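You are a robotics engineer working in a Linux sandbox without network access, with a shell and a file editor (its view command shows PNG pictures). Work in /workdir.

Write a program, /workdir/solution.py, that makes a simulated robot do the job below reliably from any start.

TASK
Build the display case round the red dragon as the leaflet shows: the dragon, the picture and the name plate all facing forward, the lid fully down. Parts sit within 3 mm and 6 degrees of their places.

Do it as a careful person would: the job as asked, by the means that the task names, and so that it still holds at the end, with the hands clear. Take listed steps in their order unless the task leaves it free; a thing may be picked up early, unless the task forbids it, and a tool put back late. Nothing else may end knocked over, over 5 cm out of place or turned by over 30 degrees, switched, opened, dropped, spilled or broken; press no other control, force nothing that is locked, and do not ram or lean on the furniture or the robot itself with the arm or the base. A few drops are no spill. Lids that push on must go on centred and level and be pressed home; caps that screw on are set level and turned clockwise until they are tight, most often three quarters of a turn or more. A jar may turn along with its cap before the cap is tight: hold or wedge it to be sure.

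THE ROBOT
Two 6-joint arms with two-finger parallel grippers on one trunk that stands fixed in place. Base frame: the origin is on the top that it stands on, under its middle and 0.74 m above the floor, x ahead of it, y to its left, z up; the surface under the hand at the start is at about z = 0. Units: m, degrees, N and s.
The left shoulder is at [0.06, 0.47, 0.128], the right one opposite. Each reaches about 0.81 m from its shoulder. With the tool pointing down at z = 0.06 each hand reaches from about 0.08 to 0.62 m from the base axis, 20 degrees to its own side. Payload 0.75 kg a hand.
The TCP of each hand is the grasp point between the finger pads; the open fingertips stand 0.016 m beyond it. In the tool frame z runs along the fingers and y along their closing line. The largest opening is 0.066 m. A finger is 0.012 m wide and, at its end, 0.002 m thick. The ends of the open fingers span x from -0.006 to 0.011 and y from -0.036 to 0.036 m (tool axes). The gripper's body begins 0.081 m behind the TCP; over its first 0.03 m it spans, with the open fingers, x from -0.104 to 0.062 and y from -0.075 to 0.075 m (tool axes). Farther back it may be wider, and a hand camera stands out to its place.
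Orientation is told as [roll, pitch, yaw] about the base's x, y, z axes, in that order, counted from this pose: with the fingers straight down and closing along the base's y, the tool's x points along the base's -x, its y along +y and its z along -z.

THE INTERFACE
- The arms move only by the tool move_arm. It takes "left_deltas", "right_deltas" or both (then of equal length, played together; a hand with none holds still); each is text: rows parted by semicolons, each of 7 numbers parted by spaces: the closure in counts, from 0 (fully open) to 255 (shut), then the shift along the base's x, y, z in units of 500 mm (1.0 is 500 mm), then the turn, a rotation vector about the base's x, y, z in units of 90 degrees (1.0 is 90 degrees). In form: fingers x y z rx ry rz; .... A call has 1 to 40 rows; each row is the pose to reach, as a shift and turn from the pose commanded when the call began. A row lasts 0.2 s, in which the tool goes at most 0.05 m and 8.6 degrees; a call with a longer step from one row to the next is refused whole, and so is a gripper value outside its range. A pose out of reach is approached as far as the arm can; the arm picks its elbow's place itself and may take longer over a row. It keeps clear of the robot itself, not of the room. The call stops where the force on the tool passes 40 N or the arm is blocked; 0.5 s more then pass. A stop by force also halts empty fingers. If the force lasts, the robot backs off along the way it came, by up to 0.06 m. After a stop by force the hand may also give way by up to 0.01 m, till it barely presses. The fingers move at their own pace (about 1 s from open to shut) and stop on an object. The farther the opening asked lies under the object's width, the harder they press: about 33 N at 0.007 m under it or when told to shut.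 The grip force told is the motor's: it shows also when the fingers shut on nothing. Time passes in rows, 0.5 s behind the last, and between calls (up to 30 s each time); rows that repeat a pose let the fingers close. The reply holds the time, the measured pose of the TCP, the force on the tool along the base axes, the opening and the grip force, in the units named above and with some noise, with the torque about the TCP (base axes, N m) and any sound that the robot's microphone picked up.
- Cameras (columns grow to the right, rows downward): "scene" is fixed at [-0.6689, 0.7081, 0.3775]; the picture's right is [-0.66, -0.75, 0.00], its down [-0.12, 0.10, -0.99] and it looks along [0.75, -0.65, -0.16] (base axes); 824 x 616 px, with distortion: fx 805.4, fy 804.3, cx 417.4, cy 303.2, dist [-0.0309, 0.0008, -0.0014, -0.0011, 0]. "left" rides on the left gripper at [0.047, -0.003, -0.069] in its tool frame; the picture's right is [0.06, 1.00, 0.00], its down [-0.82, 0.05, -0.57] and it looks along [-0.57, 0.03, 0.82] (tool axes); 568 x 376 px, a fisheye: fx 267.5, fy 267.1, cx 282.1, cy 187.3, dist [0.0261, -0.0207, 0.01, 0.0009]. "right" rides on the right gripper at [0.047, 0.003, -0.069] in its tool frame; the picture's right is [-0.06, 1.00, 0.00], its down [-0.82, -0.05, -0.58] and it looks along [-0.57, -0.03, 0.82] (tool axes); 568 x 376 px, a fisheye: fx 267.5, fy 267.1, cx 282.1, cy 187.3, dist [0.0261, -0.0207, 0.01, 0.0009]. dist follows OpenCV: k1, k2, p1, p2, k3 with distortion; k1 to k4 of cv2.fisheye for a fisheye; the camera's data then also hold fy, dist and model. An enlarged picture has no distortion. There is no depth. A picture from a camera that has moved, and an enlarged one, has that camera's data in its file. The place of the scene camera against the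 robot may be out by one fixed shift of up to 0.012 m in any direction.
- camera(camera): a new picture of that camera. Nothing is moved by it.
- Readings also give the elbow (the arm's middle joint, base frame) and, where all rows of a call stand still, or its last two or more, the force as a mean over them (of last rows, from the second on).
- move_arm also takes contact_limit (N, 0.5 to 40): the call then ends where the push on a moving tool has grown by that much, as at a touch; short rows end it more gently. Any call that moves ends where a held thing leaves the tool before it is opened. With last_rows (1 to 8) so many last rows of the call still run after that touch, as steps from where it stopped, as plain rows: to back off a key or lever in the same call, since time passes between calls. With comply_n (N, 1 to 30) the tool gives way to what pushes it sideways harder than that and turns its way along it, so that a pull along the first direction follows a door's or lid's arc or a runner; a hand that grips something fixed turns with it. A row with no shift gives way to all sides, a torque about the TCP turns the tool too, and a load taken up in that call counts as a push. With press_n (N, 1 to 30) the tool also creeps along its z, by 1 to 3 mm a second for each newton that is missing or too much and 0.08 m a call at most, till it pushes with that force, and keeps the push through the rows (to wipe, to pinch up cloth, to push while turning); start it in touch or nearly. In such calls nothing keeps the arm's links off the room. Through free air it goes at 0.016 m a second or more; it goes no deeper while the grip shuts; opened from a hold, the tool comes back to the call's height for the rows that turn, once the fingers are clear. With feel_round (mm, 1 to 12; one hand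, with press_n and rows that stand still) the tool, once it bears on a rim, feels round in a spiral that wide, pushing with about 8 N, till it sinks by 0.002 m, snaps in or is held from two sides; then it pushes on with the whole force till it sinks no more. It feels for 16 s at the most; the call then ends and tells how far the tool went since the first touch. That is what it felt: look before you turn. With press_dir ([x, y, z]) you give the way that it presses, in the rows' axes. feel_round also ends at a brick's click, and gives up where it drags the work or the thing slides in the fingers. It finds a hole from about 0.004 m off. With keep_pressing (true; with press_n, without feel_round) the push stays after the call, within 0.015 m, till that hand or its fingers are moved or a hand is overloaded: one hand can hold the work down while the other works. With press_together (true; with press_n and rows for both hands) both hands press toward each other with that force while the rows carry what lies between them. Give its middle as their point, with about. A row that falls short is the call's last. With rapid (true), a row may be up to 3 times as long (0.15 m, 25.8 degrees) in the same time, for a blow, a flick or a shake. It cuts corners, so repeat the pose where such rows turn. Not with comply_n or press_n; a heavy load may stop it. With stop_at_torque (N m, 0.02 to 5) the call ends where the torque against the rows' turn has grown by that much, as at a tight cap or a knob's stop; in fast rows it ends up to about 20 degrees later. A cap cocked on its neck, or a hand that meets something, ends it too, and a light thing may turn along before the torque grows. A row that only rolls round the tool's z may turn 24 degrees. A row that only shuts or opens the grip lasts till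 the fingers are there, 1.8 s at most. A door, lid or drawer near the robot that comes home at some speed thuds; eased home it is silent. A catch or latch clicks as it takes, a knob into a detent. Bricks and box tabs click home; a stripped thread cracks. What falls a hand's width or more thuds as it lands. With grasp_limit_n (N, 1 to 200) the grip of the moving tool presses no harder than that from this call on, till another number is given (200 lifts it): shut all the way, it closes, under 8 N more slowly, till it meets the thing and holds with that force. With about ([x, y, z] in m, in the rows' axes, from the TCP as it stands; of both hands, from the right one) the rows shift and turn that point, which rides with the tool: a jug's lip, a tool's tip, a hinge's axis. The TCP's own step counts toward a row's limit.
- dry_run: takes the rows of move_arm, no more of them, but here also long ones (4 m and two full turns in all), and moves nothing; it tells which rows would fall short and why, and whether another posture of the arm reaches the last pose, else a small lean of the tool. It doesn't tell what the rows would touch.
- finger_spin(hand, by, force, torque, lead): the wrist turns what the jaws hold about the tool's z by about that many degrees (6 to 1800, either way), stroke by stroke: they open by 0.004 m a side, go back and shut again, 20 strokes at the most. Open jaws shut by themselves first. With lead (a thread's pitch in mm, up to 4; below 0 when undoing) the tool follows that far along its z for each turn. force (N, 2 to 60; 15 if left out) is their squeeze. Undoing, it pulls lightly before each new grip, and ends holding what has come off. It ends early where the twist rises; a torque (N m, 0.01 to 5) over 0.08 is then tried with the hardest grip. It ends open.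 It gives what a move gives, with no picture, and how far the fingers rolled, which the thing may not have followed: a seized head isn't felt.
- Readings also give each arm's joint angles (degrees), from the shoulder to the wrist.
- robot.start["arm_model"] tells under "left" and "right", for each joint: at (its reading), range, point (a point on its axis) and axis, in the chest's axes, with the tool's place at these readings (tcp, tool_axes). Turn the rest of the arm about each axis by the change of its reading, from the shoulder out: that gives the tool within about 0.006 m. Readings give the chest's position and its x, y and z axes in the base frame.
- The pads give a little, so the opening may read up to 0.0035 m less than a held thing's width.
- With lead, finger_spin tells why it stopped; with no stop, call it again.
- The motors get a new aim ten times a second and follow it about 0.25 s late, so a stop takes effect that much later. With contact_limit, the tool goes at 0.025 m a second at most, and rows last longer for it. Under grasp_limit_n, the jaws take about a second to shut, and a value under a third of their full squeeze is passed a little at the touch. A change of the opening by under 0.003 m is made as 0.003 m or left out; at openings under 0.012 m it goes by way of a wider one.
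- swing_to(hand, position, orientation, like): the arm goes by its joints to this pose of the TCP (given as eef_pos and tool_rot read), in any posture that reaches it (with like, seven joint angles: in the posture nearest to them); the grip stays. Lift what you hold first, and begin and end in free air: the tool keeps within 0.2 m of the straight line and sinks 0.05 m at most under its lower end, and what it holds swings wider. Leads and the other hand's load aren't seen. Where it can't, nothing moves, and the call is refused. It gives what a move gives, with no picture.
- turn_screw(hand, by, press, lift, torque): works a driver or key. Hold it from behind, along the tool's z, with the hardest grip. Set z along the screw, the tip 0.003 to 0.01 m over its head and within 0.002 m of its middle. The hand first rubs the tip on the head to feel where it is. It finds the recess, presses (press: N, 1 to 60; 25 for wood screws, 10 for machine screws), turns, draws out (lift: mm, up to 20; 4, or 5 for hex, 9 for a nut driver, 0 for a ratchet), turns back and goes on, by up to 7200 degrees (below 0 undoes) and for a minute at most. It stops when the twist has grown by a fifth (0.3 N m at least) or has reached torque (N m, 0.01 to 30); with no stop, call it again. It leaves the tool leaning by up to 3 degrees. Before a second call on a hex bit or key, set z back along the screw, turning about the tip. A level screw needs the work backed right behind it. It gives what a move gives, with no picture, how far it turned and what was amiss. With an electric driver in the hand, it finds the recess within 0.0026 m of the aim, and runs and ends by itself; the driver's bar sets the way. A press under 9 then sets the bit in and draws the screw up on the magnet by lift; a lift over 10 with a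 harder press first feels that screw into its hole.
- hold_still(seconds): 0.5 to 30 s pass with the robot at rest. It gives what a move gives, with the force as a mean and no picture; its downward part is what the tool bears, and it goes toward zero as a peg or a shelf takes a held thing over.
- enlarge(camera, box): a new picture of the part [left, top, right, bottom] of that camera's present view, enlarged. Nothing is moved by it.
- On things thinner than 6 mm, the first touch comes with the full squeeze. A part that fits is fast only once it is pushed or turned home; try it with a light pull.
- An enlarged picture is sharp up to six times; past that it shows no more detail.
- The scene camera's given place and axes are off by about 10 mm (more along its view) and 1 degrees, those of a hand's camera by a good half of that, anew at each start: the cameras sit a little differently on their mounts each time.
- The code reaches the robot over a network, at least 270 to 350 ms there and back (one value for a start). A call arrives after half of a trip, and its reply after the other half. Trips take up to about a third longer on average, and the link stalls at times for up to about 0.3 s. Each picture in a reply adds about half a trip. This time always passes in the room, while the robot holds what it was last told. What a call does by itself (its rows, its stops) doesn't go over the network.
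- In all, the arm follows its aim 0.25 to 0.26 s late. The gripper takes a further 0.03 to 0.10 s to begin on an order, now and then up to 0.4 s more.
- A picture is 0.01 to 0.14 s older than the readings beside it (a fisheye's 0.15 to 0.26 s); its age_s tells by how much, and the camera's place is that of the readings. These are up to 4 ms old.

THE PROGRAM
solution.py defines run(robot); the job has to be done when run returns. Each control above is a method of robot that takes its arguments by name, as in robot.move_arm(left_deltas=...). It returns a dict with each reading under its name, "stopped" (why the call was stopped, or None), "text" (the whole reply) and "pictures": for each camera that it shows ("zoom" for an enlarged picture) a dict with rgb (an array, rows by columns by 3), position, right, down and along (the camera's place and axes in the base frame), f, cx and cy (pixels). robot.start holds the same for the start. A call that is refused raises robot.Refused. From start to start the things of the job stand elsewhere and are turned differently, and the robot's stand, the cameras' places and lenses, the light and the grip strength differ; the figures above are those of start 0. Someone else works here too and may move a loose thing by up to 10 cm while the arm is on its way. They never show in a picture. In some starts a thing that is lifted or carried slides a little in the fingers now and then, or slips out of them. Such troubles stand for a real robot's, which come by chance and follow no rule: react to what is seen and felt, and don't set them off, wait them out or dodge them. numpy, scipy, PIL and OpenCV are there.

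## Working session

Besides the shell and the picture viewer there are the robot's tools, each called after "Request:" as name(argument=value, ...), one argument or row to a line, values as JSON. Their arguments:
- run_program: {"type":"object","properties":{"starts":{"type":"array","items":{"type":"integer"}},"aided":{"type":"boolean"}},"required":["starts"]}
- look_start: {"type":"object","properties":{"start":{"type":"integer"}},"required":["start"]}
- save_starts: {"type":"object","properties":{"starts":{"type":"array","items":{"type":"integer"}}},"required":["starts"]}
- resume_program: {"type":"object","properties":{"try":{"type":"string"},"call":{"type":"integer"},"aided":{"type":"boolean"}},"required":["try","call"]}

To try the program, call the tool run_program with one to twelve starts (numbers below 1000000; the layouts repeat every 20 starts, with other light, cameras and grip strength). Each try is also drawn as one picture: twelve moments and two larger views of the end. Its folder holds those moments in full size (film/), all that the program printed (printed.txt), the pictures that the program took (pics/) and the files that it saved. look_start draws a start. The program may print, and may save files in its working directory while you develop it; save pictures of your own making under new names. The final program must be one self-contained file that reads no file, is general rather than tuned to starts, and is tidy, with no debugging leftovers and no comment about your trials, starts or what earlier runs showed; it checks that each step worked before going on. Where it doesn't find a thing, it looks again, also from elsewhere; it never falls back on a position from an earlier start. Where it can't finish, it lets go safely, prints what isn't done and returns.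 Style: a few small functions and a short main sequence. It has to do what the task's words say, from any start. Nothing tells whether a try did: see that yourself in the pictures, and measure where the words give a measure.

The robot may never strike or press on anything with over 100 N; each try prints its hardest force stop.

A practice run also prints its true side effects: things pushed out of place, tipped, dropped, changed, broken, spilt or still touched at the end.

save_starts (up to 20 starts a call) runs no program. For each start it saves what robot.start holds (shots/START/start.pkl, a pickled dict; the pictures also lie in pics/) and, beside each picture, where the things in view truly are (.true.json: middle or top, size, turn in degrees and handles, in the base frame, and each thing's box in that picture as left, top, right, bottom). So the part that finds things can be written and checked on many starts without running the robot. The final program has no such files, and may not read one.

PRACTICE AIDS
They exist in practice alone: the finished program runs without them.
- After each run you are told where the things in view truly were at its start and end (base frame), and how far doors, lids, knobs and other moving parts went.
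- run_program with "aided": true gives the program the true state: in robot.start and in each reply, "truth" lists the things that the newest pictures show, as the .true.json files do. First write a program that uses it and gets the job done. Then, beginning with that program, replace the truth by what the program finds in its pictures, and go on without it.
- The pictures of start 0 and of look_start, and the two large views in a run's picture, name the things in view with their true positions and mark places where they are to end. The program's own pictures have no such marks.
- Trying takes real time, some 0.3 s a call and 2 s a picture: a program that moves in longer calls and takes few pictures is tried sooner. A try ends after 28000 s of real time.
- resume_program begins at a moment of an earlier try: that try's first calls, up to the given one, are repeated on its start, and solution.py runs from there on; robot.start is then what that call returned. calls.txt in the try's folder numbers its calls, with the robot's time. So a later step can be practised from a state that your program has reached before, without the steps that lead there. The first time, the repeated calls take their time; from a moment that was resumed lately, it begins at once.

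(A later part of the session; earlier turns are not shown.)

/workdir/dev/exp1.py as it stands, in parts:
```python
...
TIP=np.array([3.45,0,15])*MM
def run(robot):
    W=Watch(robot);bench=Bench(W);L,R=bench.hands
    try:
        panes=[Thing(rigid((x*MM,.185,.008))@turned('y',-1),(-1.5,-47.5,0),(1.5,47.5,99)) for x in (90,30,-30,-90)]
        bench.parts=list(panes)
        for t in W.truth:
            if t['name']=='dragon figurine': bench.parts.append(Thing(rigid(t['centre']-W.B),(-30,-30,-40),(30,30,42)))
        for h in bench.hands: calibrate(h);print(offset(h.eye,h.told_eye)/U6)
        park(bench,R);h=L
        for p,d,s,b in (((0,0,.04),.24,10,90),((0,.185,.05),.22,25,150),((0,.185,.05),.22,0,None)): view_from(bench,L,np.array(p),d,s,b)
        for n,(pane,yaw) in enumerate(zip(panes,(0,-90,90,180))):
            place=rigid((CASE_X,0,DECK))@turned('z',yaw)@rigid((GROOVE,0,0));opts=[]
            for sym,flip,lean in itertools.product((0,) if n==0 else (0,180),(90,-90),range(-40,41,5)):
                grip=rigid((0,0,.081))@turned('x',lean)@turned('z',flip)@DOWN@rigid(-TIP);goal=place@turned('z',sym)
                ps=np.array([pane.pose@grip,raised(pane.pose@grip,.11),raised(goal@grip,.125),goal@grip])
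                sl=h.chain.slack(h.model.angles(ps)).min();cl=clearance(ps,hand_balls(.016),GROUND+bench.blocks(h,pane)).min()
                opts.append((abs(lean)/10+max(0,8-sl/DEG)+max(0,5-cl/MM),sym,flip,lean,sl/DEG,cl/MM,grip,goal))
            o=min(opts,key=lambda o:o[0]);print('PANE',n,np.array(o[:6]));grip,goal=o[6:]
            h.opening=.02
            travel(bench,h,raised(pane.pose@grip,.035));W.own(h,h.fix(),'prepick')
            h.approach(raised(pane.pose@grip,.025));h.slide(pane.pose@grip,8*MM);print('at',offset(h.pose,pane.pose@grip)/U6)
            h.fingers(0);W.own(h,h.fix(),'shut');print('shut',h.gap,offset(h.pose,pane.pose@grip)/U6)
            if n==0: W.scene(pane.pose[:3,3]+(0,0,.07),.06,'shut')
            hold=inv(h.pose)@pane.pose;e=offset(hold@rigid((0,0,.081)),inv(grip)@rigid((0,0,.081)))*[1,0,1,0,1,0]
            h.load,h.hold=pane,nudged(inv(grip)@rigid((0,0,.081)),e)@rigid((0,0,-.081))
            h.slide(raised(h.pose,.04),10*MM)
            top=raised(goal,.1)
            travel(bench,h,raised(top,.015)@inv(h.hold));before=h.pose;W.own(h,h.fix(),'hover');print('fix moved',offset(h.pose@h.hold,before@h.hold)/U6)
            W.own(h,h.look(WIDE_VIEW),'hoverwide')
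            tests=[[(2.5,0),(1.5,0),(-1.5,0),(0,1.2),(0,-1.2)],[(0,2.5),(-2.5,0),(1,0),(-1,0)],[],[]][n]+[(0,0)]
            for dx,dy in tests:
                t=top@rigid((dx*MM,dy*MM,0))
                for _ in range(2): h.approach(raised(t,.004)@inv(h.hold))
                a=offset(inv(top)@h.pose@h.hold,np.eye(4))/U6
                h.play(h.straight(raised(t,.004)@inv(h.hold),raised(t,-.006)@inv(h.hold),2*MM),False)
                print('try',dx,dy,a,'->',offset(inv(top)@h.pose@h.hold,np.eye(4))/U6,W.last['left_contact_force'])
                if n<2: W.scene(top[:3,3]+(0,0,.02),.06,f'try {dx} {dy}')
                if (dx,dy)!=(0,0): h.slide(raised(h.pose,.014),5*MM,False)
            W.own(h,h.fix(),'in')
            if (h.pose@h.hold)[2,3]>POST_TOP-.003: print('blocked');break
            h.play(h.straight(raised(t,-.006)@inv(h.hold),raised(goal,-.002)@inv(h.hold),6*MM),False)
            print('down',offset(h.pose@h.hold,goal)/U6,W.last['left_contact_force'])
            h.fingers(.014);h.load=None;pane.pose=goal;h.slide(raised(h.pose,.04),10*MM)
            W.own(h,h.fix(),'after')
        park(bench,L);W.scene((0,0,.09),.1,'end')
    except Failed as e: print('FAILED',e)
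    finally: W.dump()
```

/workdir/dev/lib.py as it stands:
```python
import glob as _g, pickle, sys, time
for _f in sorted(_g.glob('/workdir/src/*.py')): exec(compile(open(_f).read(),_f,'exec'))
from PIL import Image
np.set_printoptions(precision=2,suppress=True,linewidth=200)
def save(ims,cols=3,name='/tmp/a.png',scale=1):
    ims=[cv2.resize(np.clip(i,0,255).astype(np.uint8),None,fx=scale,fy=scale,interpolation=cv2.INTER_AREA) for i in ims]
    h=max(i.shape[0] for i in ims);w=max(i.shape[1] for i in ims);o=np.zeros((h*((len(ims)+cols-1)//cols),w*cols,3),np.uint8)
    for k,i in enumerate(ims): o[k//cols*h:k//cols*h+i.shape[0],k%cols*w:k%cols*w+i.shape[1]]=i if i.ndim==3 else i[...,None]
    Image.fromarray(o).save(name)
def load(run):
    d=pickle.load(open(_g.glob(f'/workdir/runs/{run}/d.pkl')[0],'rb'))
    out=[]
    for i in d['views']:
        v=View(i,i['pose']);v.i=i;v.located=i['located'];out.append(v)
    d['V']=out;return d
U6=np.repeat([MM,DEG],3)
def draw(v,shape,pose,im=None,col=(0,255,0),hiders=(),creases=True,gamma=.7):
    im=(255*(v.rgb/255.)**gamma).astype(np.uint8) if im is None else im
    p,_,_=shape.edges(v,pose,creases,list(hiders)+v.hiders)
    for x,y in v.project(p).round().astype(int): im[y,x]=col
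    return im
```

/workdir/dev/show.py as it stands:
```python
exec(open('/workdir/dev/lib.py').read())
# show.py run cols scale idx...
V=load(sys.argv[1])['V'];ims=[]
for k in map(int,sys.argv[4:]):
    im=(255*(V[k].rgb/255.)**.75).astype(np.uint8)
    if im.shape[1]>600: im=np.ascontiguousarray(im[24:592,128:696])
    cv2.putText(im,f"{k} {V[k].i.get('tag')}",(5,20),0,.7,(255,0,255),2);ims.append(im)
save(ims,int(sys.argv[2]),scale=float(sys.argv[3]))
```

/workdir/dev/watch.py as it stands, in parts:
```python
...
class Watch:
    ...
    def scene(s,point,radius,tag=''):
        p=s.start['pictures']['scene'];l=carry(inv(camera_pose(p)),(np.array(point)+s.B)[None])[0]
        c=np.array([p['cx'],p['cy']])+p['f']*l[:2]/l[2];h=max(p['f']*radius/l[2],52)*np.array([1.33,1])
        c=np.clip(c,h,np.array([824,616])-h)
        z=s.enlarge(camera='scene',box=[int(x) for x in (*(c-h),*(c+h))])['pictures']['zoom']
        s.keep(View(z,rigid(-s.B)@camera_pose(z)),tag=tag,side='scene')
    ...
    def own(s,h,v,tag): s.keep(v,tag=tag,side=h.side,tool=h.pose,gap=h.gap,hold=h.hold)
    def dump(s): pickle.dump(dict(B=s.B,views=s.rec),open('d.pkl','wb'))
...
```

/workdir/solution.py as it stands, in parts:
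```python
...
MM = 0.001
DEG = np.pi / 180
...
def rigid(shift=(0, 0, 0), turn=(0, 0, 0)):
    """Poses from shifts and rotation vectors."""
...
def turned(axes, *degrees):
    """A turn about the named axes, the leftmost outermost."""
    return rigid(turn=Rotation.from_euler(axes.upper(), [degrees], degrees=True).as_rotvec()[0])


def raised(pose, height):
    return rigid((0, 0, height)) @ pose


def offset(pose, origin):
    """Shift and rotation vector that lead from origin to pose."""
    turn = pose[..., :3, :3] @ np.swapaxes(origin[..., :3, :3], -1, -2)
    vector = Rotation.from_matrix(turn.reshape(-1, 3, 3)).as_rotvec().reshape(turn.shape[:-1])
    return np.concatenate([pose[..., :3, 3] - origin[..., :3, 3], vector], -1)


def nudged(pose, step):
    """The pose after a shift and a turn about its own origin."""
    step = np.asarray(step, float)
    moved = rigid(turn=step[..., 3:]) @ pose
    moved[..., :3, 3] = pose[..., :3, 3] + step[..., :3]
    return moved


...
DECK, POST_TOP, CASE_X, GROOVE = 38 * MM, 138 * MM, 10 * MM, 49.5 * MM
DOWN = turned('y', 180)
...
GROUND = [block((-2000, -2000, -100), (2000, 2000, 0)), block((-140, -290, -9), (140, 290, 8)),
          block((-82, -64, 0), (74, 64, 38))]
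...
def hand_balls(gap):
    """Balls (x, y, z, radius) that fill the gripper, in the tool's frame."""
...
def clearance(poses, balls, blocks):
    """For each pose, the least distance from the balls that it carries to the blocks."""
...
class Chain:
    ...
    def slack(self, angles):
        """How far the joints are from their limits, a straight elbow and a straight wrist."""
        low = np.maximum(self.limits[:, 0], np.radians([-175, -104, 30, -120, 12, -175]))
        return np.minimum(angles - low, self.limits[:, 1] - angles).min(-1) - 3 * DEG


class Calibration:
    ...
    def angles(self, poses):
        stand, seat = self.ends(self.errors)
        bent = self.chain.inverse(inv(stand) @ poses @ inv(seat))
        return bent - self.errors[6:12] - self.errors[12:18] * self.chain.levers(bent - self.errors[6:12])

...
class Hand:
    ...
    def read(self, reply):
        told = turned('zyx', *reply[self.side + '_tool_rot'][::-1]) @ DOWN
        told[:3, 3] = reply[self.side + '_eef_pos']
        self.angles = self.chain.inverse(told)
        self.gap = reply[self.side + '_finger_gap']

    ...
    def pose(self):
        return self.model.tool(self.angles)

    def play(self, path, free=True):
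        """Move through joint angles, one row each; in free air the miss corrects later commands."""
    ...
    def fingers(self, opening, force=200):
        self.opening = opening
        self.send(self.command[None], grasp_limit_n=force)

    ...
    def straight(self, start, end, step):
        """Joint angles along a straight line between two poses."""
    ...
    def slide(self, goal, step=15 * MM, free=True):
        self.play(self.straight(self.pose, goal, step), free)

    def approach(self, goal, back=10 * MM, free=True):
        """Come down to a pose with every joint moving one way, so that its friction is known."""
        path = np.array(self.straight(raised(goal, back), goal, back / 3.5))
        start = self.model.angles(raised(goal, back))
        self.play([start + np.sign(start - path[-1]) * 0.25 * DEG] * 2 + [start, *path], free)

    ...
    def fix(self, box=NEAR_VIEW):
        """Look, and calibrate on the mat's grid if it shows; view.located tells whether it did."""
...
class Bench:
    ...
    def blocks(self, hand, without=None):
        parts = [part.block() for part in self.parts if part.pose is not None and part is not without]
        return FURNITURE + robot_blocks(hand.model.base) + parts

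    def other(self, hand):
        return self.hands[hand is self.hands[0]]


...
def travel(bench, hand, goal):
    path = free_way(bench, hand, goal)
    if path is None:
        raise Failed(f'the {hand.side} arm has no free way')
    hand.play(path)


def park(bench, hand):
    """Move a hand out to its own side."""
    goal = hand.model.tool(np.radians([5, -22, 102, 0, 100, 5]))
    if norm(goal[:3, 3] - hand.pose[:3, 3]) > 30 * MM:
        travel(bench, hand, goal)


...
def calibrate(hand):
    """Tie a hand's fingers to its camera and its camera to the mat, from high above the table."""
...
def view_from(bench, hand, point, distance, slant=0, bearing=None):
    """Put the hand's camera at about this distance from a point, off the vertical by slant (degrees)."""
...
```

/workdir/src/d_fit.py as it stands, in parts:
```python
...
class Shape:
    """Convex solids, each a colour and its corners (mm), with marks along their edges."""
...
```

View /tmp/a.png

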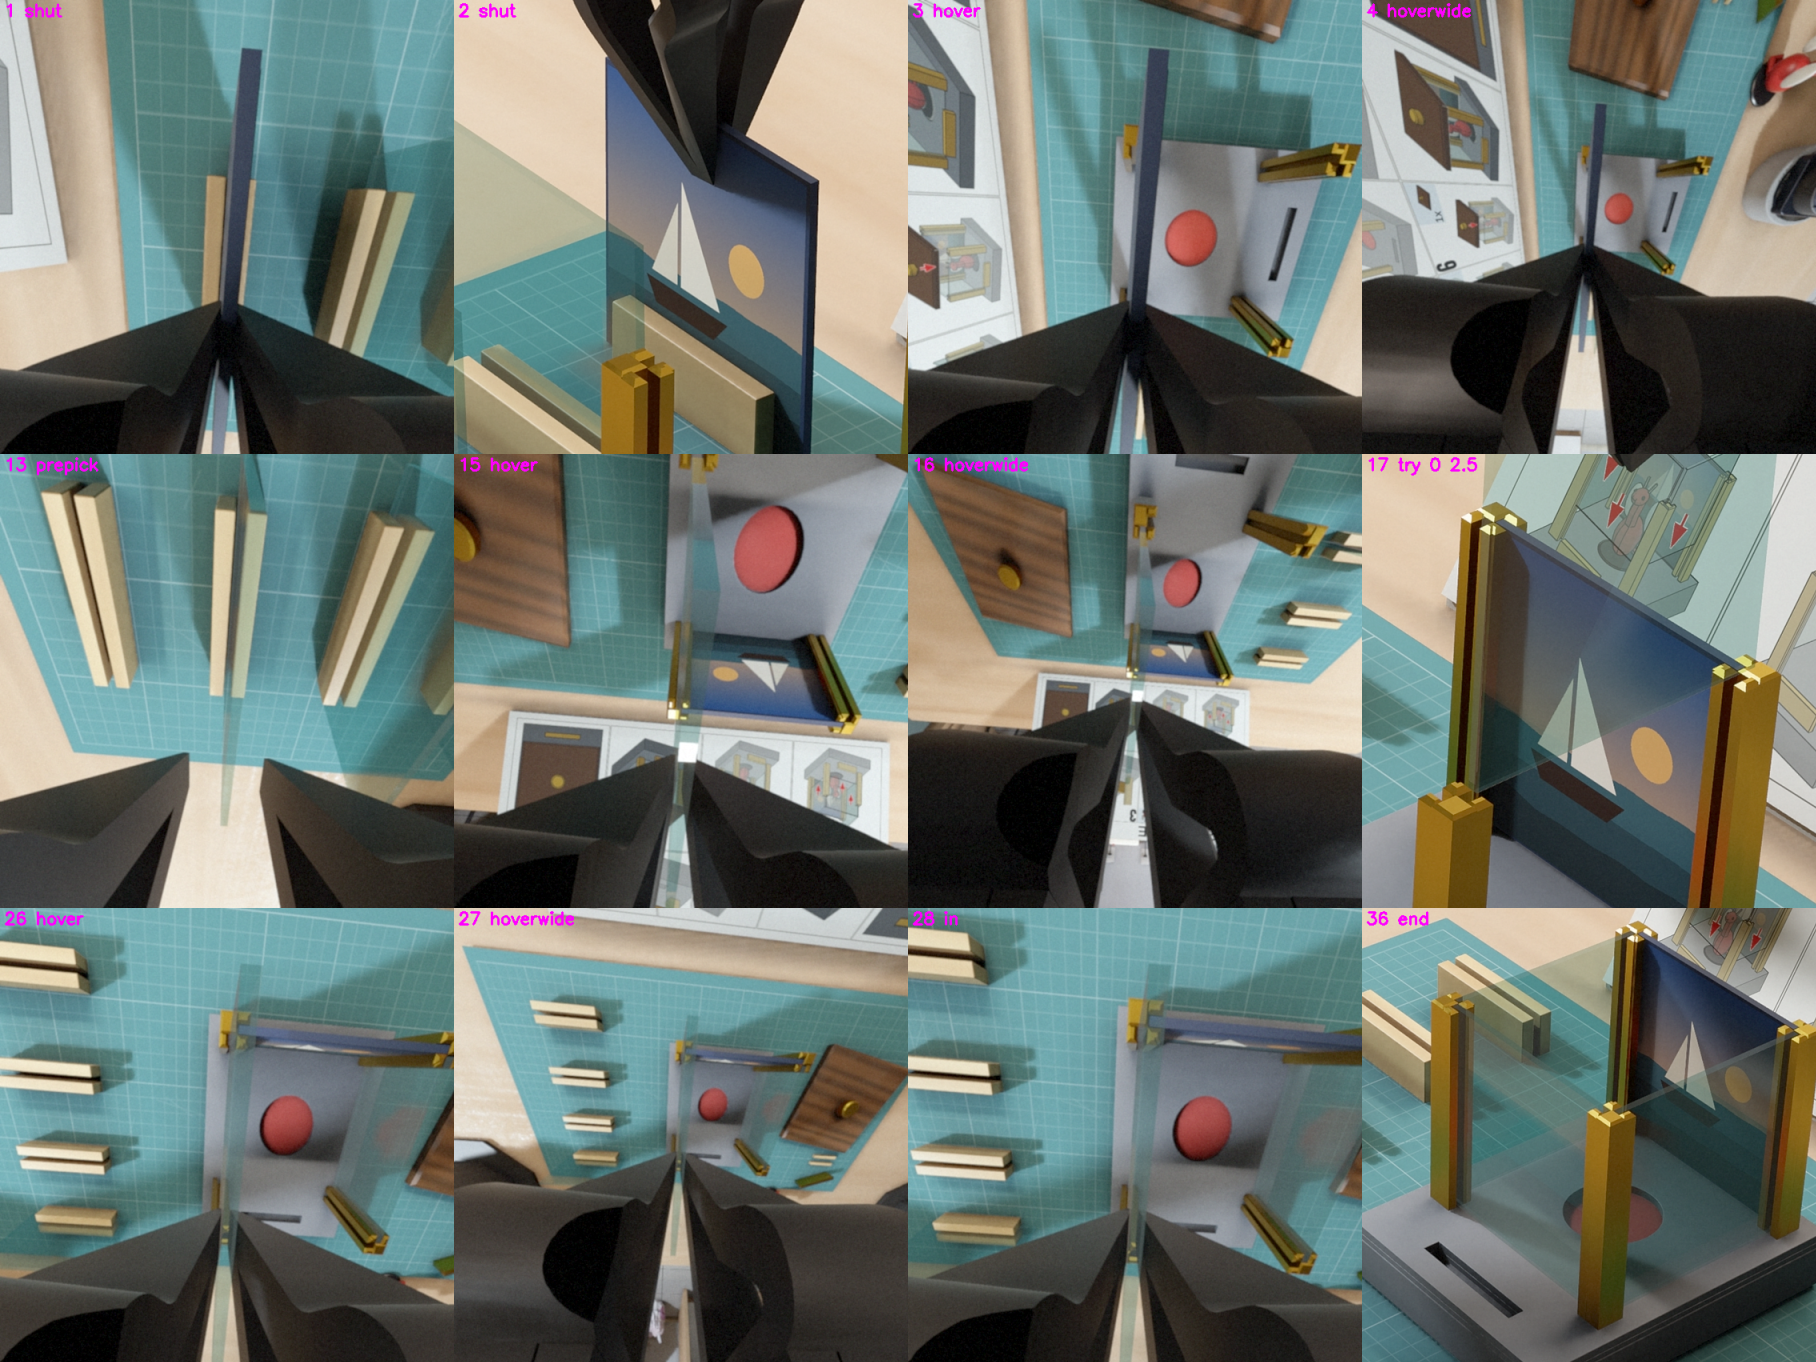

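```bash
cd /workdir
sed -i "s/^        print('pic',len(s.rec)-1.*$//" dev/watch.py && python3 - <<'E'
s=open('/workdir/dev/exp1.py').read()
i=s.index('        for h in bench.hands: calibrate')
s=s[:i]+'''        for h in bench.hands: calibrate(h)
        park(bench,R);h=L
        for p,d,s,b in (((0,0,.04),.24,10,90),((0,.185,.05),.22,25,150),((0,.185,.05),.22,0,None)): view_from(bench,L,np.array(p),d,s,b)
        for n,(pane,yaw) in enumerate(zip(panes,(0,-90,90,180))):
            place=rigid((CASE_X,0,DECK))@turned('z',yaw)@rigid((GROOVE,0,0));opts=[]
            for hi,sym,flip,lean in itertools.product((0,1),(0,) if n==0 else (0,180),(90,-90),range(-50,51,5)):
                h=bench.hands[hi]
                grip=rigid((0,0,.081))@turned('x',lean)@turned('z',flip)@DOWN@rigid(-TIP);goal=place@turned('z',sym)
                ps=np.array([pane.pose@grip,raised(pane.pose@grip,.11),raised(goal@grip,.12),goal@grip])
                sl=h.chain.slack(h.model.angles(ps)).min();cl=clearance(ps,hand_balls(.016),GROUND+bench.blocks(h,pane)).min()
                opts.append((abs(lean)/10+max(0,6-sl/DEG)+max(0,5-cl/MM),hi,sym,flip,lean,sl/DEG,cl/MM,grip,goal))
            o=min(opts,key=lambda o:o[0]);print('P',np.array(o[1:7]).round().astype(int).tolist(),end=' ');grip,goal=o[7:];h=bench.hands[o[1]]
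            park(bench,bench.other(h))
            h.opening=.02
            travel(bench,h,raised(pane.pose@grip,.035));W.own(h,h.fix(),'prepick')
            h.approach(raised(pane.pose@grip,.025));h.slide(pane.pose@grip,8*MM)
            h.fingers(0);W.own(h,h.fix(),'shut')
            hold=inv(h.pose)@pane.pose;e=offset(hold@rigid((0,0,.081)),inv(grip)@rigid((0,0,.081)))*[1,0,1,0,1,0]
            h.load,h.hold=pane,nudged(inv(grip)@rigid((0,0,.081)),e)@rigid((0,0,-.081))
            h.slide(raised(h.pose,.04),10*MM)
            top=raised(goal,.1)
            travel(bench,h,raised(top,.015)@inv(h.hold));W.own(h,h.fix(),'hover')
            W.scene(top[:3,3]+(0,0,.05),.08,f'hover')
            for dx,dy in [(0,0),(0,0),(0,1.5),(0,-1.5),(2,0),(-2,0)]:
                t=top@rigid((dx*MM,dy*MM,0))
                h.approach(raised(t,.004)@inv(h.hold))
                h.approach(raised(t,-.008)@inv(h.hold),16*MM,False)
                print(round((h.pose@h.hold)[2,3]*1e3-138,1),end=' ')
                if (h.pose@h.hold)[2,3]<POST_TOP-.003: break
            else: print('blocked');break
            h.play(h.straight(raised(t,-.008)@inv(h.hold),raised(goal,-.002)@inv(h.hold),6*MM),False)
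            print('down',round(offset(h.pose@h.hold,goal)[2]/MM,1),h.gap)
            h.fingers(.014);h.load=None;pane.pose=goal;h.slide(raised(h.pose,.04),10*MM)
            W.own(h,h.fix(),'after')
        park(bench,h)
    except Failed as e: print('FAILED',e,W.last['text'][:300])
    finally: W.dump()
'''
open('/workdir/dev/exp2.py','w').write(s)
E
cat src/*.py dev/watch.py dev/exp2.py > solution.py
```

```text
(no output)
```

Request:
run_program(
  starts=[0,1,2,3,4,5,7,8,9,10,11,12],
  aided=true,
)

```text
start 0: the program ran to its end; ended at 78 s after 43 calls; force stops 0; side effects: case pane0 is still touched; picture: runs/013_start0/film.png
truly, at the start (base frame, m): dragon figurine middle [0.143, -0.123, 0.049], turned -80.0 degrees; name plate middle [0.194, -0.317, 0.016], turned -109.0 degrees; backdrop panel middle [0.329, 0.18, 0.058], turned -90.0 degrees; acrylic pane middle [0.269, 0.18, 0.058], turned -90.0 degrees; acrylic pane middle [0.209, 0.18, 0.058], turned -90.0 degrees; acrylic pane middle [0.149, 0.18, 0.058], turned -90.0 degrees; case lid middle [0.295, -0.19, 0.025], turned -90.0 degrees; case plinth middle [0.236, -0.005, 0.073], turned -90.0 degrees; display case leaflet middle [0.5, -0.005, 0.133], turned -90.0 degrees; work board middle [0.24, -0.005, 0.016], turned -90.0 degrees
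truly, at the end (base frame, m): dragon figurine middle [0.143, -0.123, 0.049], turned -80.0 degrees; name plate middle [0.194, -0.317, 0.016], turned -109.0 degrees; backdrop panel middle [0.3, -0.005, 0.088], turned -90.0 degrees; acrylic pane middle [0.27, 0.179, 0.09], turned -90.0 degrees; acrylic pane middle [0.209, 0.18, 0.058], turned -90.0 degrees; acrylic pane middle [0.149, 0.18, 0.058], turned -90.0 degrees; case lid middle [0.295, -0.19, 0.025], turned -90.0 degrees; case plinth middle [0.236, -0.005, 0.073], turned -90.0 degrees; work board middle [0.24, -0.005, 0.016], turned -90.0 degrees; display case leaflet middle [0.5, -0.005, 0.133], turned -90.0 degrees
P [0, 0, 90, -15, 14, 17] -12.8 down 1.2 0.0018
P [1, 0, 90, 45, 9, 4] FAILED the right arm has no free way time_s: 78.0
left_eef_pos: [0.2969, 0.4484, 0.2802]
left_tool_rot: [-0.4, -0.7, -0.1]
left_contact_force: [5.8, -1.3, 3.6]
left_torque: [-0.06, -0.02, 0.14]
left_finger_gap: 0.0138
left_grasp_force: 0.0
left_joint angles: [4.9, -22.5, 0.0, 102.6, 0.4, 99.3, 4.8]
left_elbow: [0.0, 0.475, 0.4282]
righ

start 1: the program ran to its end; ended at 162 s after 86 calls; force stops 0; side effects: none; picture: runs/013_start1/film.png
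truly, at the start (base frame, m): dragon figurine middle [0.202, -0.053, 0.049], turned -61.0 degrees; name plate middle [0.127, 0.058, 0.008], turned 63.0 degrees; backdrop panel middle [0.379, 0.28, 0.058], turned -90.0 degrees; acrylic pane middle [0.319, 0.28, 0.058], turned -90.0 degrees; acrylic pane middle [0.259, 0.28, 0.058], turned -90.0 degrees; acrylic pane middle [0.199, 0.28, 0.058], turned -90.0 degrees; case lid middle [0.345, -0.09, 0.025], turned -90.0 degrees; case plinth middle [0.286, 0.095, 0.073], turned -90.0 degrees; work board middle [0.29, 0.095, 0.016], turned -90.0 degrees; display case leaflet middle [0.557, 0.113, 0.133], turned -91.0 degrees
truly, at the end (base frame, m): dragon figurine middle [0.202, -0.053, 0.049], turned -61.0 degrees; name plate middle [0.127, 0.058, 0.004], turned 64.0 degrees; backdrop panel middle [0.35, 0.095, 0.088], turned -90.0 degrees; acrylic pane middle [0.3, 0.045, 0.088], turned 180.0 degrees; acrylic pane middle [0.3, 0.145, 0.088], turned 0.0 degrees; acrylic pane middle [0.25, 0.095, 0.088], turned 90.0 degrees; case lid middle [0.345, -0.09, 0.025], turned -90.0 degrees; case plinth middle [0.286, 0.095, 0.073], turned -90.0 degrees; work board middle [0.29, 0.095, 0.016], turned -90.0 degrees
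P [0, 0, 90, 0, 18, 25] -10.7 down -0.1 0.002
P [0, 0, 90, 0, 8, 25] -6.8 down 0.7 0.002
P [0, 0, 90, 0, 27, 25] -4.7 down -0.1 0.002
P [0, 0, 90, 0, 25, 25] -8.7 down -0.2 0.002

start 2: the program ran to its end; ended at 177 s after 87 calls; force stops 0; side effects: none; picture: runs/013_start2/film.png
truly, at the start (base frame, m): dragon figurine middle [0.081, -0.193, 0.045], turned 50.0 degrees; name plate middle [0.181, -0.238, 0.02], turned -5.0 degrees; backdrop panel middle [0.329, 0.13, 0.058], turned -90.0 degrees; acrylic pane middle [0.269, 0.13, 0.058], turned -90.0 degrees; acrylic pane middle [0.209, 0.13, 0.058], turned -90.0 degrees; acrylic pane middle [0.149, 0.13, 0.058], turned -90.0 degrees; case lid middle [0.295, -0.24, 0.025], turned -90.0 degrees; display case leaflet middle [0.504, -0.042, 0.133], turned -89.0 degrees; case plinth middle [0.236, -0.055, 0.073], turned -90.0 degrees; work board middle [0.24, -0.055, 0.016], turned -90.0 degrees
truly, at the end (base frame, m): dragon figurine middle [0.081, -0.193, 0.045], turned 50.0 degrees; name plate middle [0.181, -0.238, 0.02], turned -5.0 degrees; backdrop panel middle [0.3, -0.055, 0.088], turned -90.0 degrees; acrylic pane middle [0.25, -0.105, 0.088], turned -180.0 degrees; acrylic pane middle [0.25, -0.005, 0.088], turned 0.0 degrees; acrylic pane middle [0.2, -0.055, 0.088], turned 90.0 degrees; case lid middle [0.295, -0.24, 0.025], turned -90.0 degrees
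P [0, 0, 90, -25, 10, 11] -9.1 down 1.3 0.002
P [1, 0, 90, 35, 13, 9] -7.9 down 0.1 0.002
P [0, 0, 90, -15, 6, 17] -8.3 down 1.8 0.002
P [0, 0, -90, 20, 6, 14] -6.4 down 2.0 0.002

start 3: the program ran to its end; ended at 64 s after 42 calls; force stops 0; side effects: case pane0 is still touched; picture: runs/013_start3/film.png
truly, at the start (base frame, m): dragon figurine middle [0.203, -0.027, 0.049], turned 2.0 degrees; name plate middle [0.254, -0.161, 0.02], turned -117.0 degrees; backdrop panel middle [0.429, 0.18, 0.058], turned -90.0 degrees; acrylic pane middle [0.369, 0.18, 0.058], turned -90.0 degrees; acrylic pane middle [0.309, 0.18, 0.058], turned -90.0 degrees; acrylic pane middle [0.249, 0.18, 0.058], turned -90.0 degrees; case lid middle [0.395, -0.19, 0.025], turned -90.0 degrees; case plinth middle [0.336, -0.005, 0.073], turned -90.0 degrees; work board middle [0.34, -0.005, 0.016], turned -90.0 degrees; display case leaflet middle [0.6, -0.005, 0.133], turned -90.0 degrees
truly, at the end (base frame, m): dragon figurine middle [0.203, -0.027, 0.049], turned 2.0 degrees; name plate middle [0.254, -0.161, 0.02], turned -117.0 degrees; backdrop panel middle [0.4, -0.005, 0.088], turned -90.0 degrees; acrylic pane middle [0.368, 0.18, 0.099], turned -90.0 degrees; acrylic pane middle [0.309, 0.18, 0.058], turned -90.0 degrees; acrylic pane middle [0.249, 0.18, 0.058], turned -90.0 degrees; case lid middle [0.395, -0.19, 0.025], turned -90.0 degrees; case plinth middle [0.336, -0.005, 0.073], turned -90.0 degrees; work board middle [0.34, -0.005, 0.016], turned -90.0 degrees; display case leaflet middle [0.6, -0.005, 0.133], turned -90.0 degrees
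P [0, 0, 90, -25, 8, 11] -13.7 down -0.1 0.0019
P [0, 180, 90, -50, 6, 1] FAILED the left arm has no free way time_s: 64.2
left_eef_pos: [0.3731, 0.1992, 0.1397]
left_tool_rot: [-0.4, 51.2, 95.8]
left_contact_force: [-1.2, -0.2, -5.9]
left_torque: [0.07, -0.11, 0.11]
left_finger_gap: 0.0019
left_grasp_force: 25.6
left_joint angles: [21.4, 1.2, 0.0, 121.5, 64.3, 50.0, 76.4]
left_elbow: [0.1212, 0.446, 0.4268

start 4: the program ran to its end; ended at 81 s after 42 calls; force stops 0; side effects: case back is still touched; picture: runs/013_start4/film.png
truly, at the start (base frame, m): dragon figurine middle [0.208, -0.172, 0.049], turned 117.0 degrees; name plate middle [0.258, -0.205, 0.02], turned -81.0 degrees; backdrop panel middle [0.429, 0.13, 0.058], turned -90.0 degrees; acrylic pane middle [0.369, 0.13, 0.058], turned -90.0 degrees; acrylic pane middle [0.309, 0.13, 0.058], turned -90.0 degrees; acrylic pane middle [0.249, 0.13, 0.058], turned -90.0 degrees; case lid middle [0.381, -0.267, 0.025], turned -171.0 degrees; case plinth middle [0.336, -0.055, 0.073], turned -90.0 degrees; work board middle [0.34, -0.055, 0.016], turned -90.0 degrees; display case leaflet middle [0.6, -0.058, 0.133], turned -90.0 degrees
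truly, at the end (base frame, m): dragon figurine middle [0.208, -0.172, 0.049], turned 117.0 degrees; name plate middle [0.258, -0.205, 0.02], turned -81.0 degrees; backdrop panel middle [0.263, 0.45, 0.242], turned 2.0 degrees; acrylic pane middle [0.369, 0.13, 0.058], turned -90.0 degrees; acrylic pane middle [0.309, 0.13, 0.058], turned -90.0 degrees; acrylic pane middle [0.249, 0.13, 0.058], turned -90.0 degrees; case lid middle [0.381, -0.267, 0.025], turned -172.0 degrees
P [0, 0, -90, -40, 8, 6] 5.3 5.2 3.2 1.4 0.7 0.0 blocked

start 5: the program ran to its end; ended at 172 s after 86 calls; force stops 0; side effects: none; picture: runs/013_start5/film.png
truly, at the start (base frame, m): dragon figurine middle [0.29, -0.32, 0.014], turned 174.0 degrees; name plate middle [0.206, -0.162, 0.02], turned -90.0 degrees; backdrop panel middle [0.379, 0.23, 0.058], turned -90.0 degrees; acrylic pane middle [0.319, 0.23, 0.058], turned -90.0 degrees; acrylic pane middle [0.259, 0.23, 0.058], turned -90.0 degrees; acrylic pane middle [0.199, 0.23, 0.058], turned -90.0 degrees; case lid middle [0.345, -0.14, 0.025], turned -90.0 degrees; case plinth middle [0.286, 0.045, 0.073], turned -90.0 degrees; work board middle [0.29, 0.045, 0.016], turned -90.0 degrees; display case leaflet middle [0.55, 0.045, 0.133], turned -90.0 degrees
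truly, at the end (base frame, m): dragon figurine middle [0.29, -0.32, 0.014], turned 174.0 degrees; name plate middle [0.206, -0.162, 0.02], turned -90.0 degrees; backdrop panel middle [0.35, 0.045, 0.088], turned -90.0 degrees; acrylic pane middle [0.3, -0.005, 0.088], turned -180.0 degrees; acrylic pane middle [0.3, 0.095, 0.088], turned 0.0 degrees; acrylic pane middle [0.25, 0.045, 0.088], turned 90.0 degrees; case lid middle [0.345, -0.14, 0.025], turned -90.0 degrees
P [0, 0, 90, -10, 13, 19] -10.3 down -0.0 0.0018
P [0, 0, 90, 25, 8, 16] -8.5 down 3.3 0.0018
P [0, 0, 90, 0, 22, 25] -8.1 down 4.5 0.0018
P [0, 0, 90, 0, 18, 25] -5.3 down 1.7 0.0018

start 7: the program ran to its end; ended at 75 s after 43 calls; force stops 0; side effects: case pane0 is still touched; picture: runs/013_start7/film.png
truly, at the start (base frame, m): dragon figurine middle [0.167, -0.288, 0.049], turned -11.0 degrees; name plate middle [0.218, -0.201, 0.02], turned -174.0 degrees; backdrop panel middle [0.379, 0.08, 0.058], turned -90.0 degrees; acrylic pane middle [0.319, 0.08, 0.058], turned -90.0 degrees; acrylic pane middle [0.259, 0.08, 0.058], turned -90.0 degrees; acrylic pane middle [0.199, 0.08, 0.058], turned -90.0 degrees; case lid middle [0.366, -0.327, 0.025], turned -168.0 degrees; case plinth middle [0.286, -0.105, 0.073], turned -90.0 degrees; work board middle [0.29, -0.105, 0.016], turned -90.0 degrees; display case leaflet middle [0.556, -0.116, 0.133], turned -91.0 degrees
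truly, at the end (base frame, m): dragon figurine middle [0.167, -0.288, 0.049], turned -11.0 degrees; name plate middle [0.218, -0.201, 0.02], turned -174.0 degrees; backdrop panel middle [0.35, -0.105, 0.088], turned -90.0 degrees; acrylic pane middle [0.318, 0.08, 0.091], turned -90.0 degrees; acrylic pane middle [0.259, 0.08, 0.058], turned -90.0 degrees; acrylic pane middle [0.199, 0.08, 0.058], turned -90.0 degrees; case lid middle [0.366, -0.327, 0.025], turned -168.0 degrees; case plinth middle [0.286, -0.105, 0.073], turned -90.0 degrees; work board middle [0.29, -0.105, 0.016], turned -90.0 degrees; display case leaflet middle [0.556, -0.116, 0.133], turned -91.0 degrees
P [1, 0, 90, 35, 9, 9] -6.0 down 0.3 0.002
P [1, 0, 90, 25, 6, 16] FAILED the right arm has no free way time_s: 74.4
left_eef_pos: [0.2949, 0.4477, 0.2794]
left_tool_rot: [0.2, -0.4, -0.4]
left_contact_force: [5.9, -2.2, 3.5]
left_torque: [-0.06, -0.12, 0.08]
left_finger_gap: 0.0661
left_grasp_force: 0.1
left_joint angles: [5.7, -22.7, 0.0, 102.8, -0.3, 99.5, 5.2]
left_elbow: [-0.001, 0.4758, 0.4279]

start 8: the program ran to its end; ended at 67 s after 42 calls; force stops 0; side effects: case pane0 is still touched; picture: runs/013_start8/film.png
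truly, at the start (base frame, m): dragon figurine middle [0.207, 0.026, 0.049], turned 119.0 degrees; name plate middle [0.201, -0.093, 0.02], turned 144.0 degrees; backdrop panel middle [0.429, 0.18, 0.058], turned -90.0 degrees; acrylic pane middle [0.369, 0.18, 0.058], turned -90.0 degrees; acrylic pane middle [0.309, 0.18, 0.058], turned -90.0 degrees; acrylic pane middle [0.249, 0.18, 0.058], turned -90.0 degrees; case lid middle [0.411, -0.184, 0.025], turned -77.0 degrees; case plinth middle [0.336, -0.005, 0.073], turned -90.0 degrees; work board middle [0.34, -0.005, 0.016], turned -90.0 degrees; display case leaflet middle [0.6, -0.005, 0.133], turned -90.0 degrees
truly, at the end (base frame, m): dragon figurine middle [0.207, 0.026, 0.049], turned 119.0 degrees; name plate middle [0.201, -0.093, 0.02], turned 144.0 degrees; backdrop panel middle [0.4, -0.005, 0.088], turned -90.0 degrees; acrylic pane middle [0.368, 0.182, 0.089], turned -89.0 degrees; acrylic pane middle [0.309, 0.18, 0.058], turned -90.0 degrees; acrylic pane middle [0.249, 0.18, 0.058], turned -90.0 degrees; case lid middle [0.411, -0.184, 0.025], turned -77.0 degrees; case plinth middle [0.336, -0.005, 0.073], turned -90.0 degrees; work board middle [0.34, -0.005, 0.016], turned -90.0 degrees; display case leaflet middle [0.6, -0.005, 0.133], turned -90.0 degrees
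P [0, 0, 90, -30, 13, 7] -14.0 down -0.1 0.0019
P [0, 180, 90, -50, 5, 1] FAILED the left arm has no free way time_s: 67.3
left_eef_pos: [0.3761, 0.1987, 0.1454]
left_tool_rot: [-0.9, 53.3, 91.7]
left_contact_force: [-1.1, 0.0, -7.0]
left_torque: [-0.02, -0.15, 0.13]
left_finger_gap: 0.0019
left_grasp_force: 33.4
left_joint angles: [19.9, 2.8, 0.0, 119.4, 65.4, 54.6, 72.6]
left_elbow: [0.13, 0.445, 0.4247]

start 9: the program ran to its end; ended at 75 s after 43 calls; force stops 0; side effects: case pane0 is still touched; picture: runs/013_start9/film.png
truly, at the start (base frame, m): dragon figurine middle [0.12, -0.228, 0.049], turned 39.0 degrees; name plate middle [0.29, -0.315, 0.008], turned -155.0 degrees; backdrop panel middle [0.329, 0.18, 0.058], turned -90.0 degrees; acrylic pane middle [0.269, 0.18, 0.058], turned -90.0 degrees; acrylic pane middle [0.209, 0.18, 0.058], turned -90.0 degrees; acrylic pane middle [0.149, 0.18, 0.058], turned -90.0 degrees; case lid middle [0.278, -0.172, 0.025], turned 71.0 degrees; display case leaflet middle [0.495, 0.005, 0.133], turned -89.0 degrees; case plinth middle [0.236, -0.005, 0.073], turned -90.0 degrees; work board middle [0.24, -0.005, 0.016], turned -90.0 degrees
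truly, at the end (base frame, m): dragon figurine middle [0.12, -0.228, 0.049], turned 39.0 degrees; name plate middle [0.29, -0.315, 0.008], turned -155.0 degrees; backdrop panel middle [0.3, -0.005, 0.088], turned -90.0 degrees; acrylic pane middle [0.268, 0.18, 0.089], turned -90.0 degrees; acrylic pane middle [0.209, 0.18, 0.058], turned -90.0 degrees; acrylic pane middle [0.149, 0.18, 0.058], turned -90.0 degrees; case lid middle [0.278, -0.172, 0.025], turned 71.0 degrees; case plinth middle [0.236, -0.005, 0.073], turned -90.0 degrees; work board middle [0.24, -0.005, 0.016], turned -90.0 degrees; display case leaflet middle [0.495, 0.005, 0.133], turned -89.0 degrees
P [0, 0, 90, -10, 7, 19] -9.8 down 0.3 0.0021
P [1, 0, 90, 45, 8, 4] FAILED the right arm has no free way time_s: 74.7
left_eef_pos: [0.2944, 0.4482, 0.2814]
left_tool_rot: [0.2, -0.5, 0.0]
left_contact_force: [7.3, -1.5, 3.7]
left_torque: [-0.05, -0.08, 0.08]
left_finger_gap: 0.014
left_grasp_force: 0.0
left_joint angles: [5.5, -22.8, 0.0, 102.6, -0.2, 99.8, 5.5]
left_elbow: [-0.0012, 0.4761, 0.4278]
r

start 10: the program ran to its end; ended at 63 s after 42 calls; force stops 0; side effects: case pane0 is still touched; picture: runs/013_start10/film.png
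truly, at the start (base frame, m): dragon figurine middle [0.233, -0.068, 0.049], turned -117.0 degrees; name plate middle [0.423, -0.232, 0.02], turned 170.0 degrees; backdrop panel middle [0.429, 0.23, 0.058], turned -90.0 degrees; acrylic pane middle [0.369, 0.23, 0.058], turned -90.0 degrees; acrylic pane middle [0.309, 0.23, 0.058], turned -90.0 degrees; acrylic pane middle [0.249, 0.23, 0.058], turned -90.0 degrees; case lid middle [0.403, -0.123, 0.025], turned -13.0 degrees; case plinth middle [0.336, 0.045, 0.073], turned -90.0 degrees; work board middle [0.34, 0.045, 0.016], turned -90.0 degrees; display case leaflet middle [0.6, 0.045, 0.133], turned -90.0 degrees
truly, at the end (base frame, m): dragon figurine middle [0.233, -0.068, 0.049], turned -117.0 degrees; name plate middle [0.423, -0.232, 0.02], turned 170.0 degrees; backdrop panel middle [0.4, 0.045, 0.088], turned -90.0 degrees; acrylic pane middle [0.369, 0.231, 0.096], turned -90.0 degrees; acrylic pane middle [0.309, 0.23, 0.058], turned -90.0 degrees; acrylic pane middle [0.249, 0.23, 0.058], turned -90.0 degrees; case lid middle [0.403, -0.123, 0.025], turned -13.0 degrees; case plinth middle [0.336, 0.045, 0.073], turned -90.0 degrees; work board middle [0.34, 0.045, 0.016], turned -90.0 degrees; display case leaflet middle [0.6, 0.045, 0.133], turned -90.0 degrees
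P [0, 0, 90, -20, 13, 14] -9.9 down 0.2 0.0019
P [0, 180, 90, -30, 7, 7] FAILED the left arm has no free way time_s: 63.1
left_eef_pos: [0.3683, 0.2423, 0.137]
left_tool_rot: [-0.9, 30.4, 90.2]
left_contact_force: [-0.2, 0.5, -6.1]
left_torque: [-0.09, -0.13, 0.03]
left_finger_gap: 0.0019
left_grasp_force: 27.8
left_joint angles: [22.6, -0.9, 0.0, 114.4, 33.1, 57.5, 97.0]
left_elbow: [0.111, 0.449, 0.429]

start 11: the program ran to its end; ended at 73 s after 43 calls; force stops 0; side effects: case pane0 is still touched; picture: runs/013_start11/film.png
truly, at the start (base frame, m): dragon figurine middle [0.116, -0.228, 0.049], turned -46.0 degrees; name plate middle [0.081, -0.013, 0.008], turned -117.0 degrees; backdrop panel middle [0.329, 0.18, 0.058], turned -90.0 degrees; acrylic pane middle [0.269, 0.18, 0.058], turned -90.0 degrees; acrylic pane middle [0.209, 0.18, 0.058], turned -90.0 degrees; acrylic pane middle [0.149, 0.18, 0.058], turned -90.0 degrees; case lid middle [0.295, -0.19, 0.025], turned -90.0 degrees; display case leaflet middle [0.503, -0.071, 0.133], turned -89.0 degrees; case plinth middle [0.236, -0.005, 0.073], turned -90.0 degrees; work board middle [0.24, -0.005, 0.016], turned -90.0 degrees
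truly, at the end (base frame, m): dragon figurine middle [0.116, -0.228, 0.049], turned -46.0 degrees; name plate middle [0.081, -0.013, 0.008], turned -117.0 degrees; backdrop panel middle [0.3, -0.005, 0.088], turned -90.0 degrees; acrylic pane middle [0.269, 0.18, 0.088], turned -90.0 degrees; acrylic pane middle [0.209, 0.18, 0.058], turned -90.0 degrees; acrylic pane middle [0.149, 0.18, 0.058], turned -90.0 degrees; case lid middle [0.295, -0.19, 0.025], turned -90.0 degrees; case plinth middle [0.236, -0.005, 0.073], turned -90.0 degrees; work board middle [0.24, -0.005, 0.016], turned -90.0 degrees; display case leaflet middle [0.503, -0.071, 0.133], turned -89.0 degrees
P [0, 0, 90, -15, 16, 17] -10.8 down 0.3 0.0017
P [1, 0, 90, 45, 9, 4] FAILED the right arm has no free way time_s: 72.7
left_eef_pos: [0.2962, 0.4475, 0.2805]
left_tool_rot: [0.1, -0.6, 0.3]
left_contact_force: [5.7, -1.8, 4.8]
left_torque: [-0.04, -0.09, 0.1]
left_finger_gap: 0.0139
left_grasp_force: 0.0
left_joint angles: [5.5, -22.5, 0.0, 102.5, -0.1, 99.5, 5.7]
left_elbow: [0.0, 0.4761, 0.428]
right_

start 12: the program ran to its end; ended at 183 s after 87 calls; force stops 0; side effects: none; picture: runs/013_start12/film.png
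truly, at the start (base frame, m): dragon figurine middle [0.154, -0.16, 0.049], turned 48.0 degrees; name plate middle [0.242, -0.152, 0.02], turned -56.0 degrees; backdrop panel middle [0.379, 0.23, 0.058], turned -90.0 degrees; acrylic pane middle [0.319, 0.23, 0.058], turned -90.0 degrees; acrylic pane middle [0.259, 0.23, 0.058], turned -90.0 degrees; acrylic pane middle [0.199, 0.23, 0.058], turned -90.0 degrees; case lid middle [0.342, -0.18, 0.025], turned 97.0 degrees; case plinth middle [0.286, 0.045, 0.073], turned -90.0 degrees; work board middle [0.29, 0.045, 0.016], turned -90.0 degrees; display case leaflet middle [0.554, 0.092, 0.133], turned -90.0 degrees
truly, at the end (base frame, m): dragon figurine middle [0.154, -0.16, 0.049], turned 48.0 degrees; name plate middle [0.242, -0.152, 0.02], turned -56.0 degrees; backdrop panel middle [0.35, 0.045, 0.088], turned -90.0 degrees; acrylic pane middle [0.3, -0.005, 0.088], turned -180.0 degrees; acrylic pane middle [0.3, 0.095, 0.088], turned 0.0 degrees; acrylic pane middle [0.25, 0.045, 0.088], turned 90.0 degrees; case lid middle [0.342, -0.18, 0.025], turned 97.0 degrees
P [0, 0, 90, -10, 10, 19] -10.9 down -0.2 0.0019
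P [0, 0, -90, 25, 8, 11] -3.4 down 2.8 0.0019
P [0, 0, 90, 0, 21, 25] -7.6 down -0.1 0.0019
P [0, 0, 90, 0, 15, 25] -7.5 down 0.4 0.0019
```

```bash
cd /workdir && cat > /tmp/t.py <<'E'
exec(open('/workdir/dev/lib.py').read())
S=Shape([('dark',list(itertools.product((-1.5,1.5),(-47.5,47.5),(0,99))))],2)
ims=[]
for run,ks in (('013_start4',(1,2,3)),('013_start5',(6,7,8,11,12,13))):
    V=load(run)['V']
    for k in ks:
        v=V[k];im=(255*(v.rgb/255.)**.75).astype(np.uint8)
        if v.i.get('hold') is not None and v.i['tag']=='hover': im=draw(v,S,v.i['tool']@v.i['hold'],im,(255,0,255))
        ims.append(im[24:592,128:696] if im.shape[1]>600 else im)
save(ims,3,scale=.9)
E
rm -f /tmp/a.png; python3 /tmp/t.py
```

```text
(no output)
```

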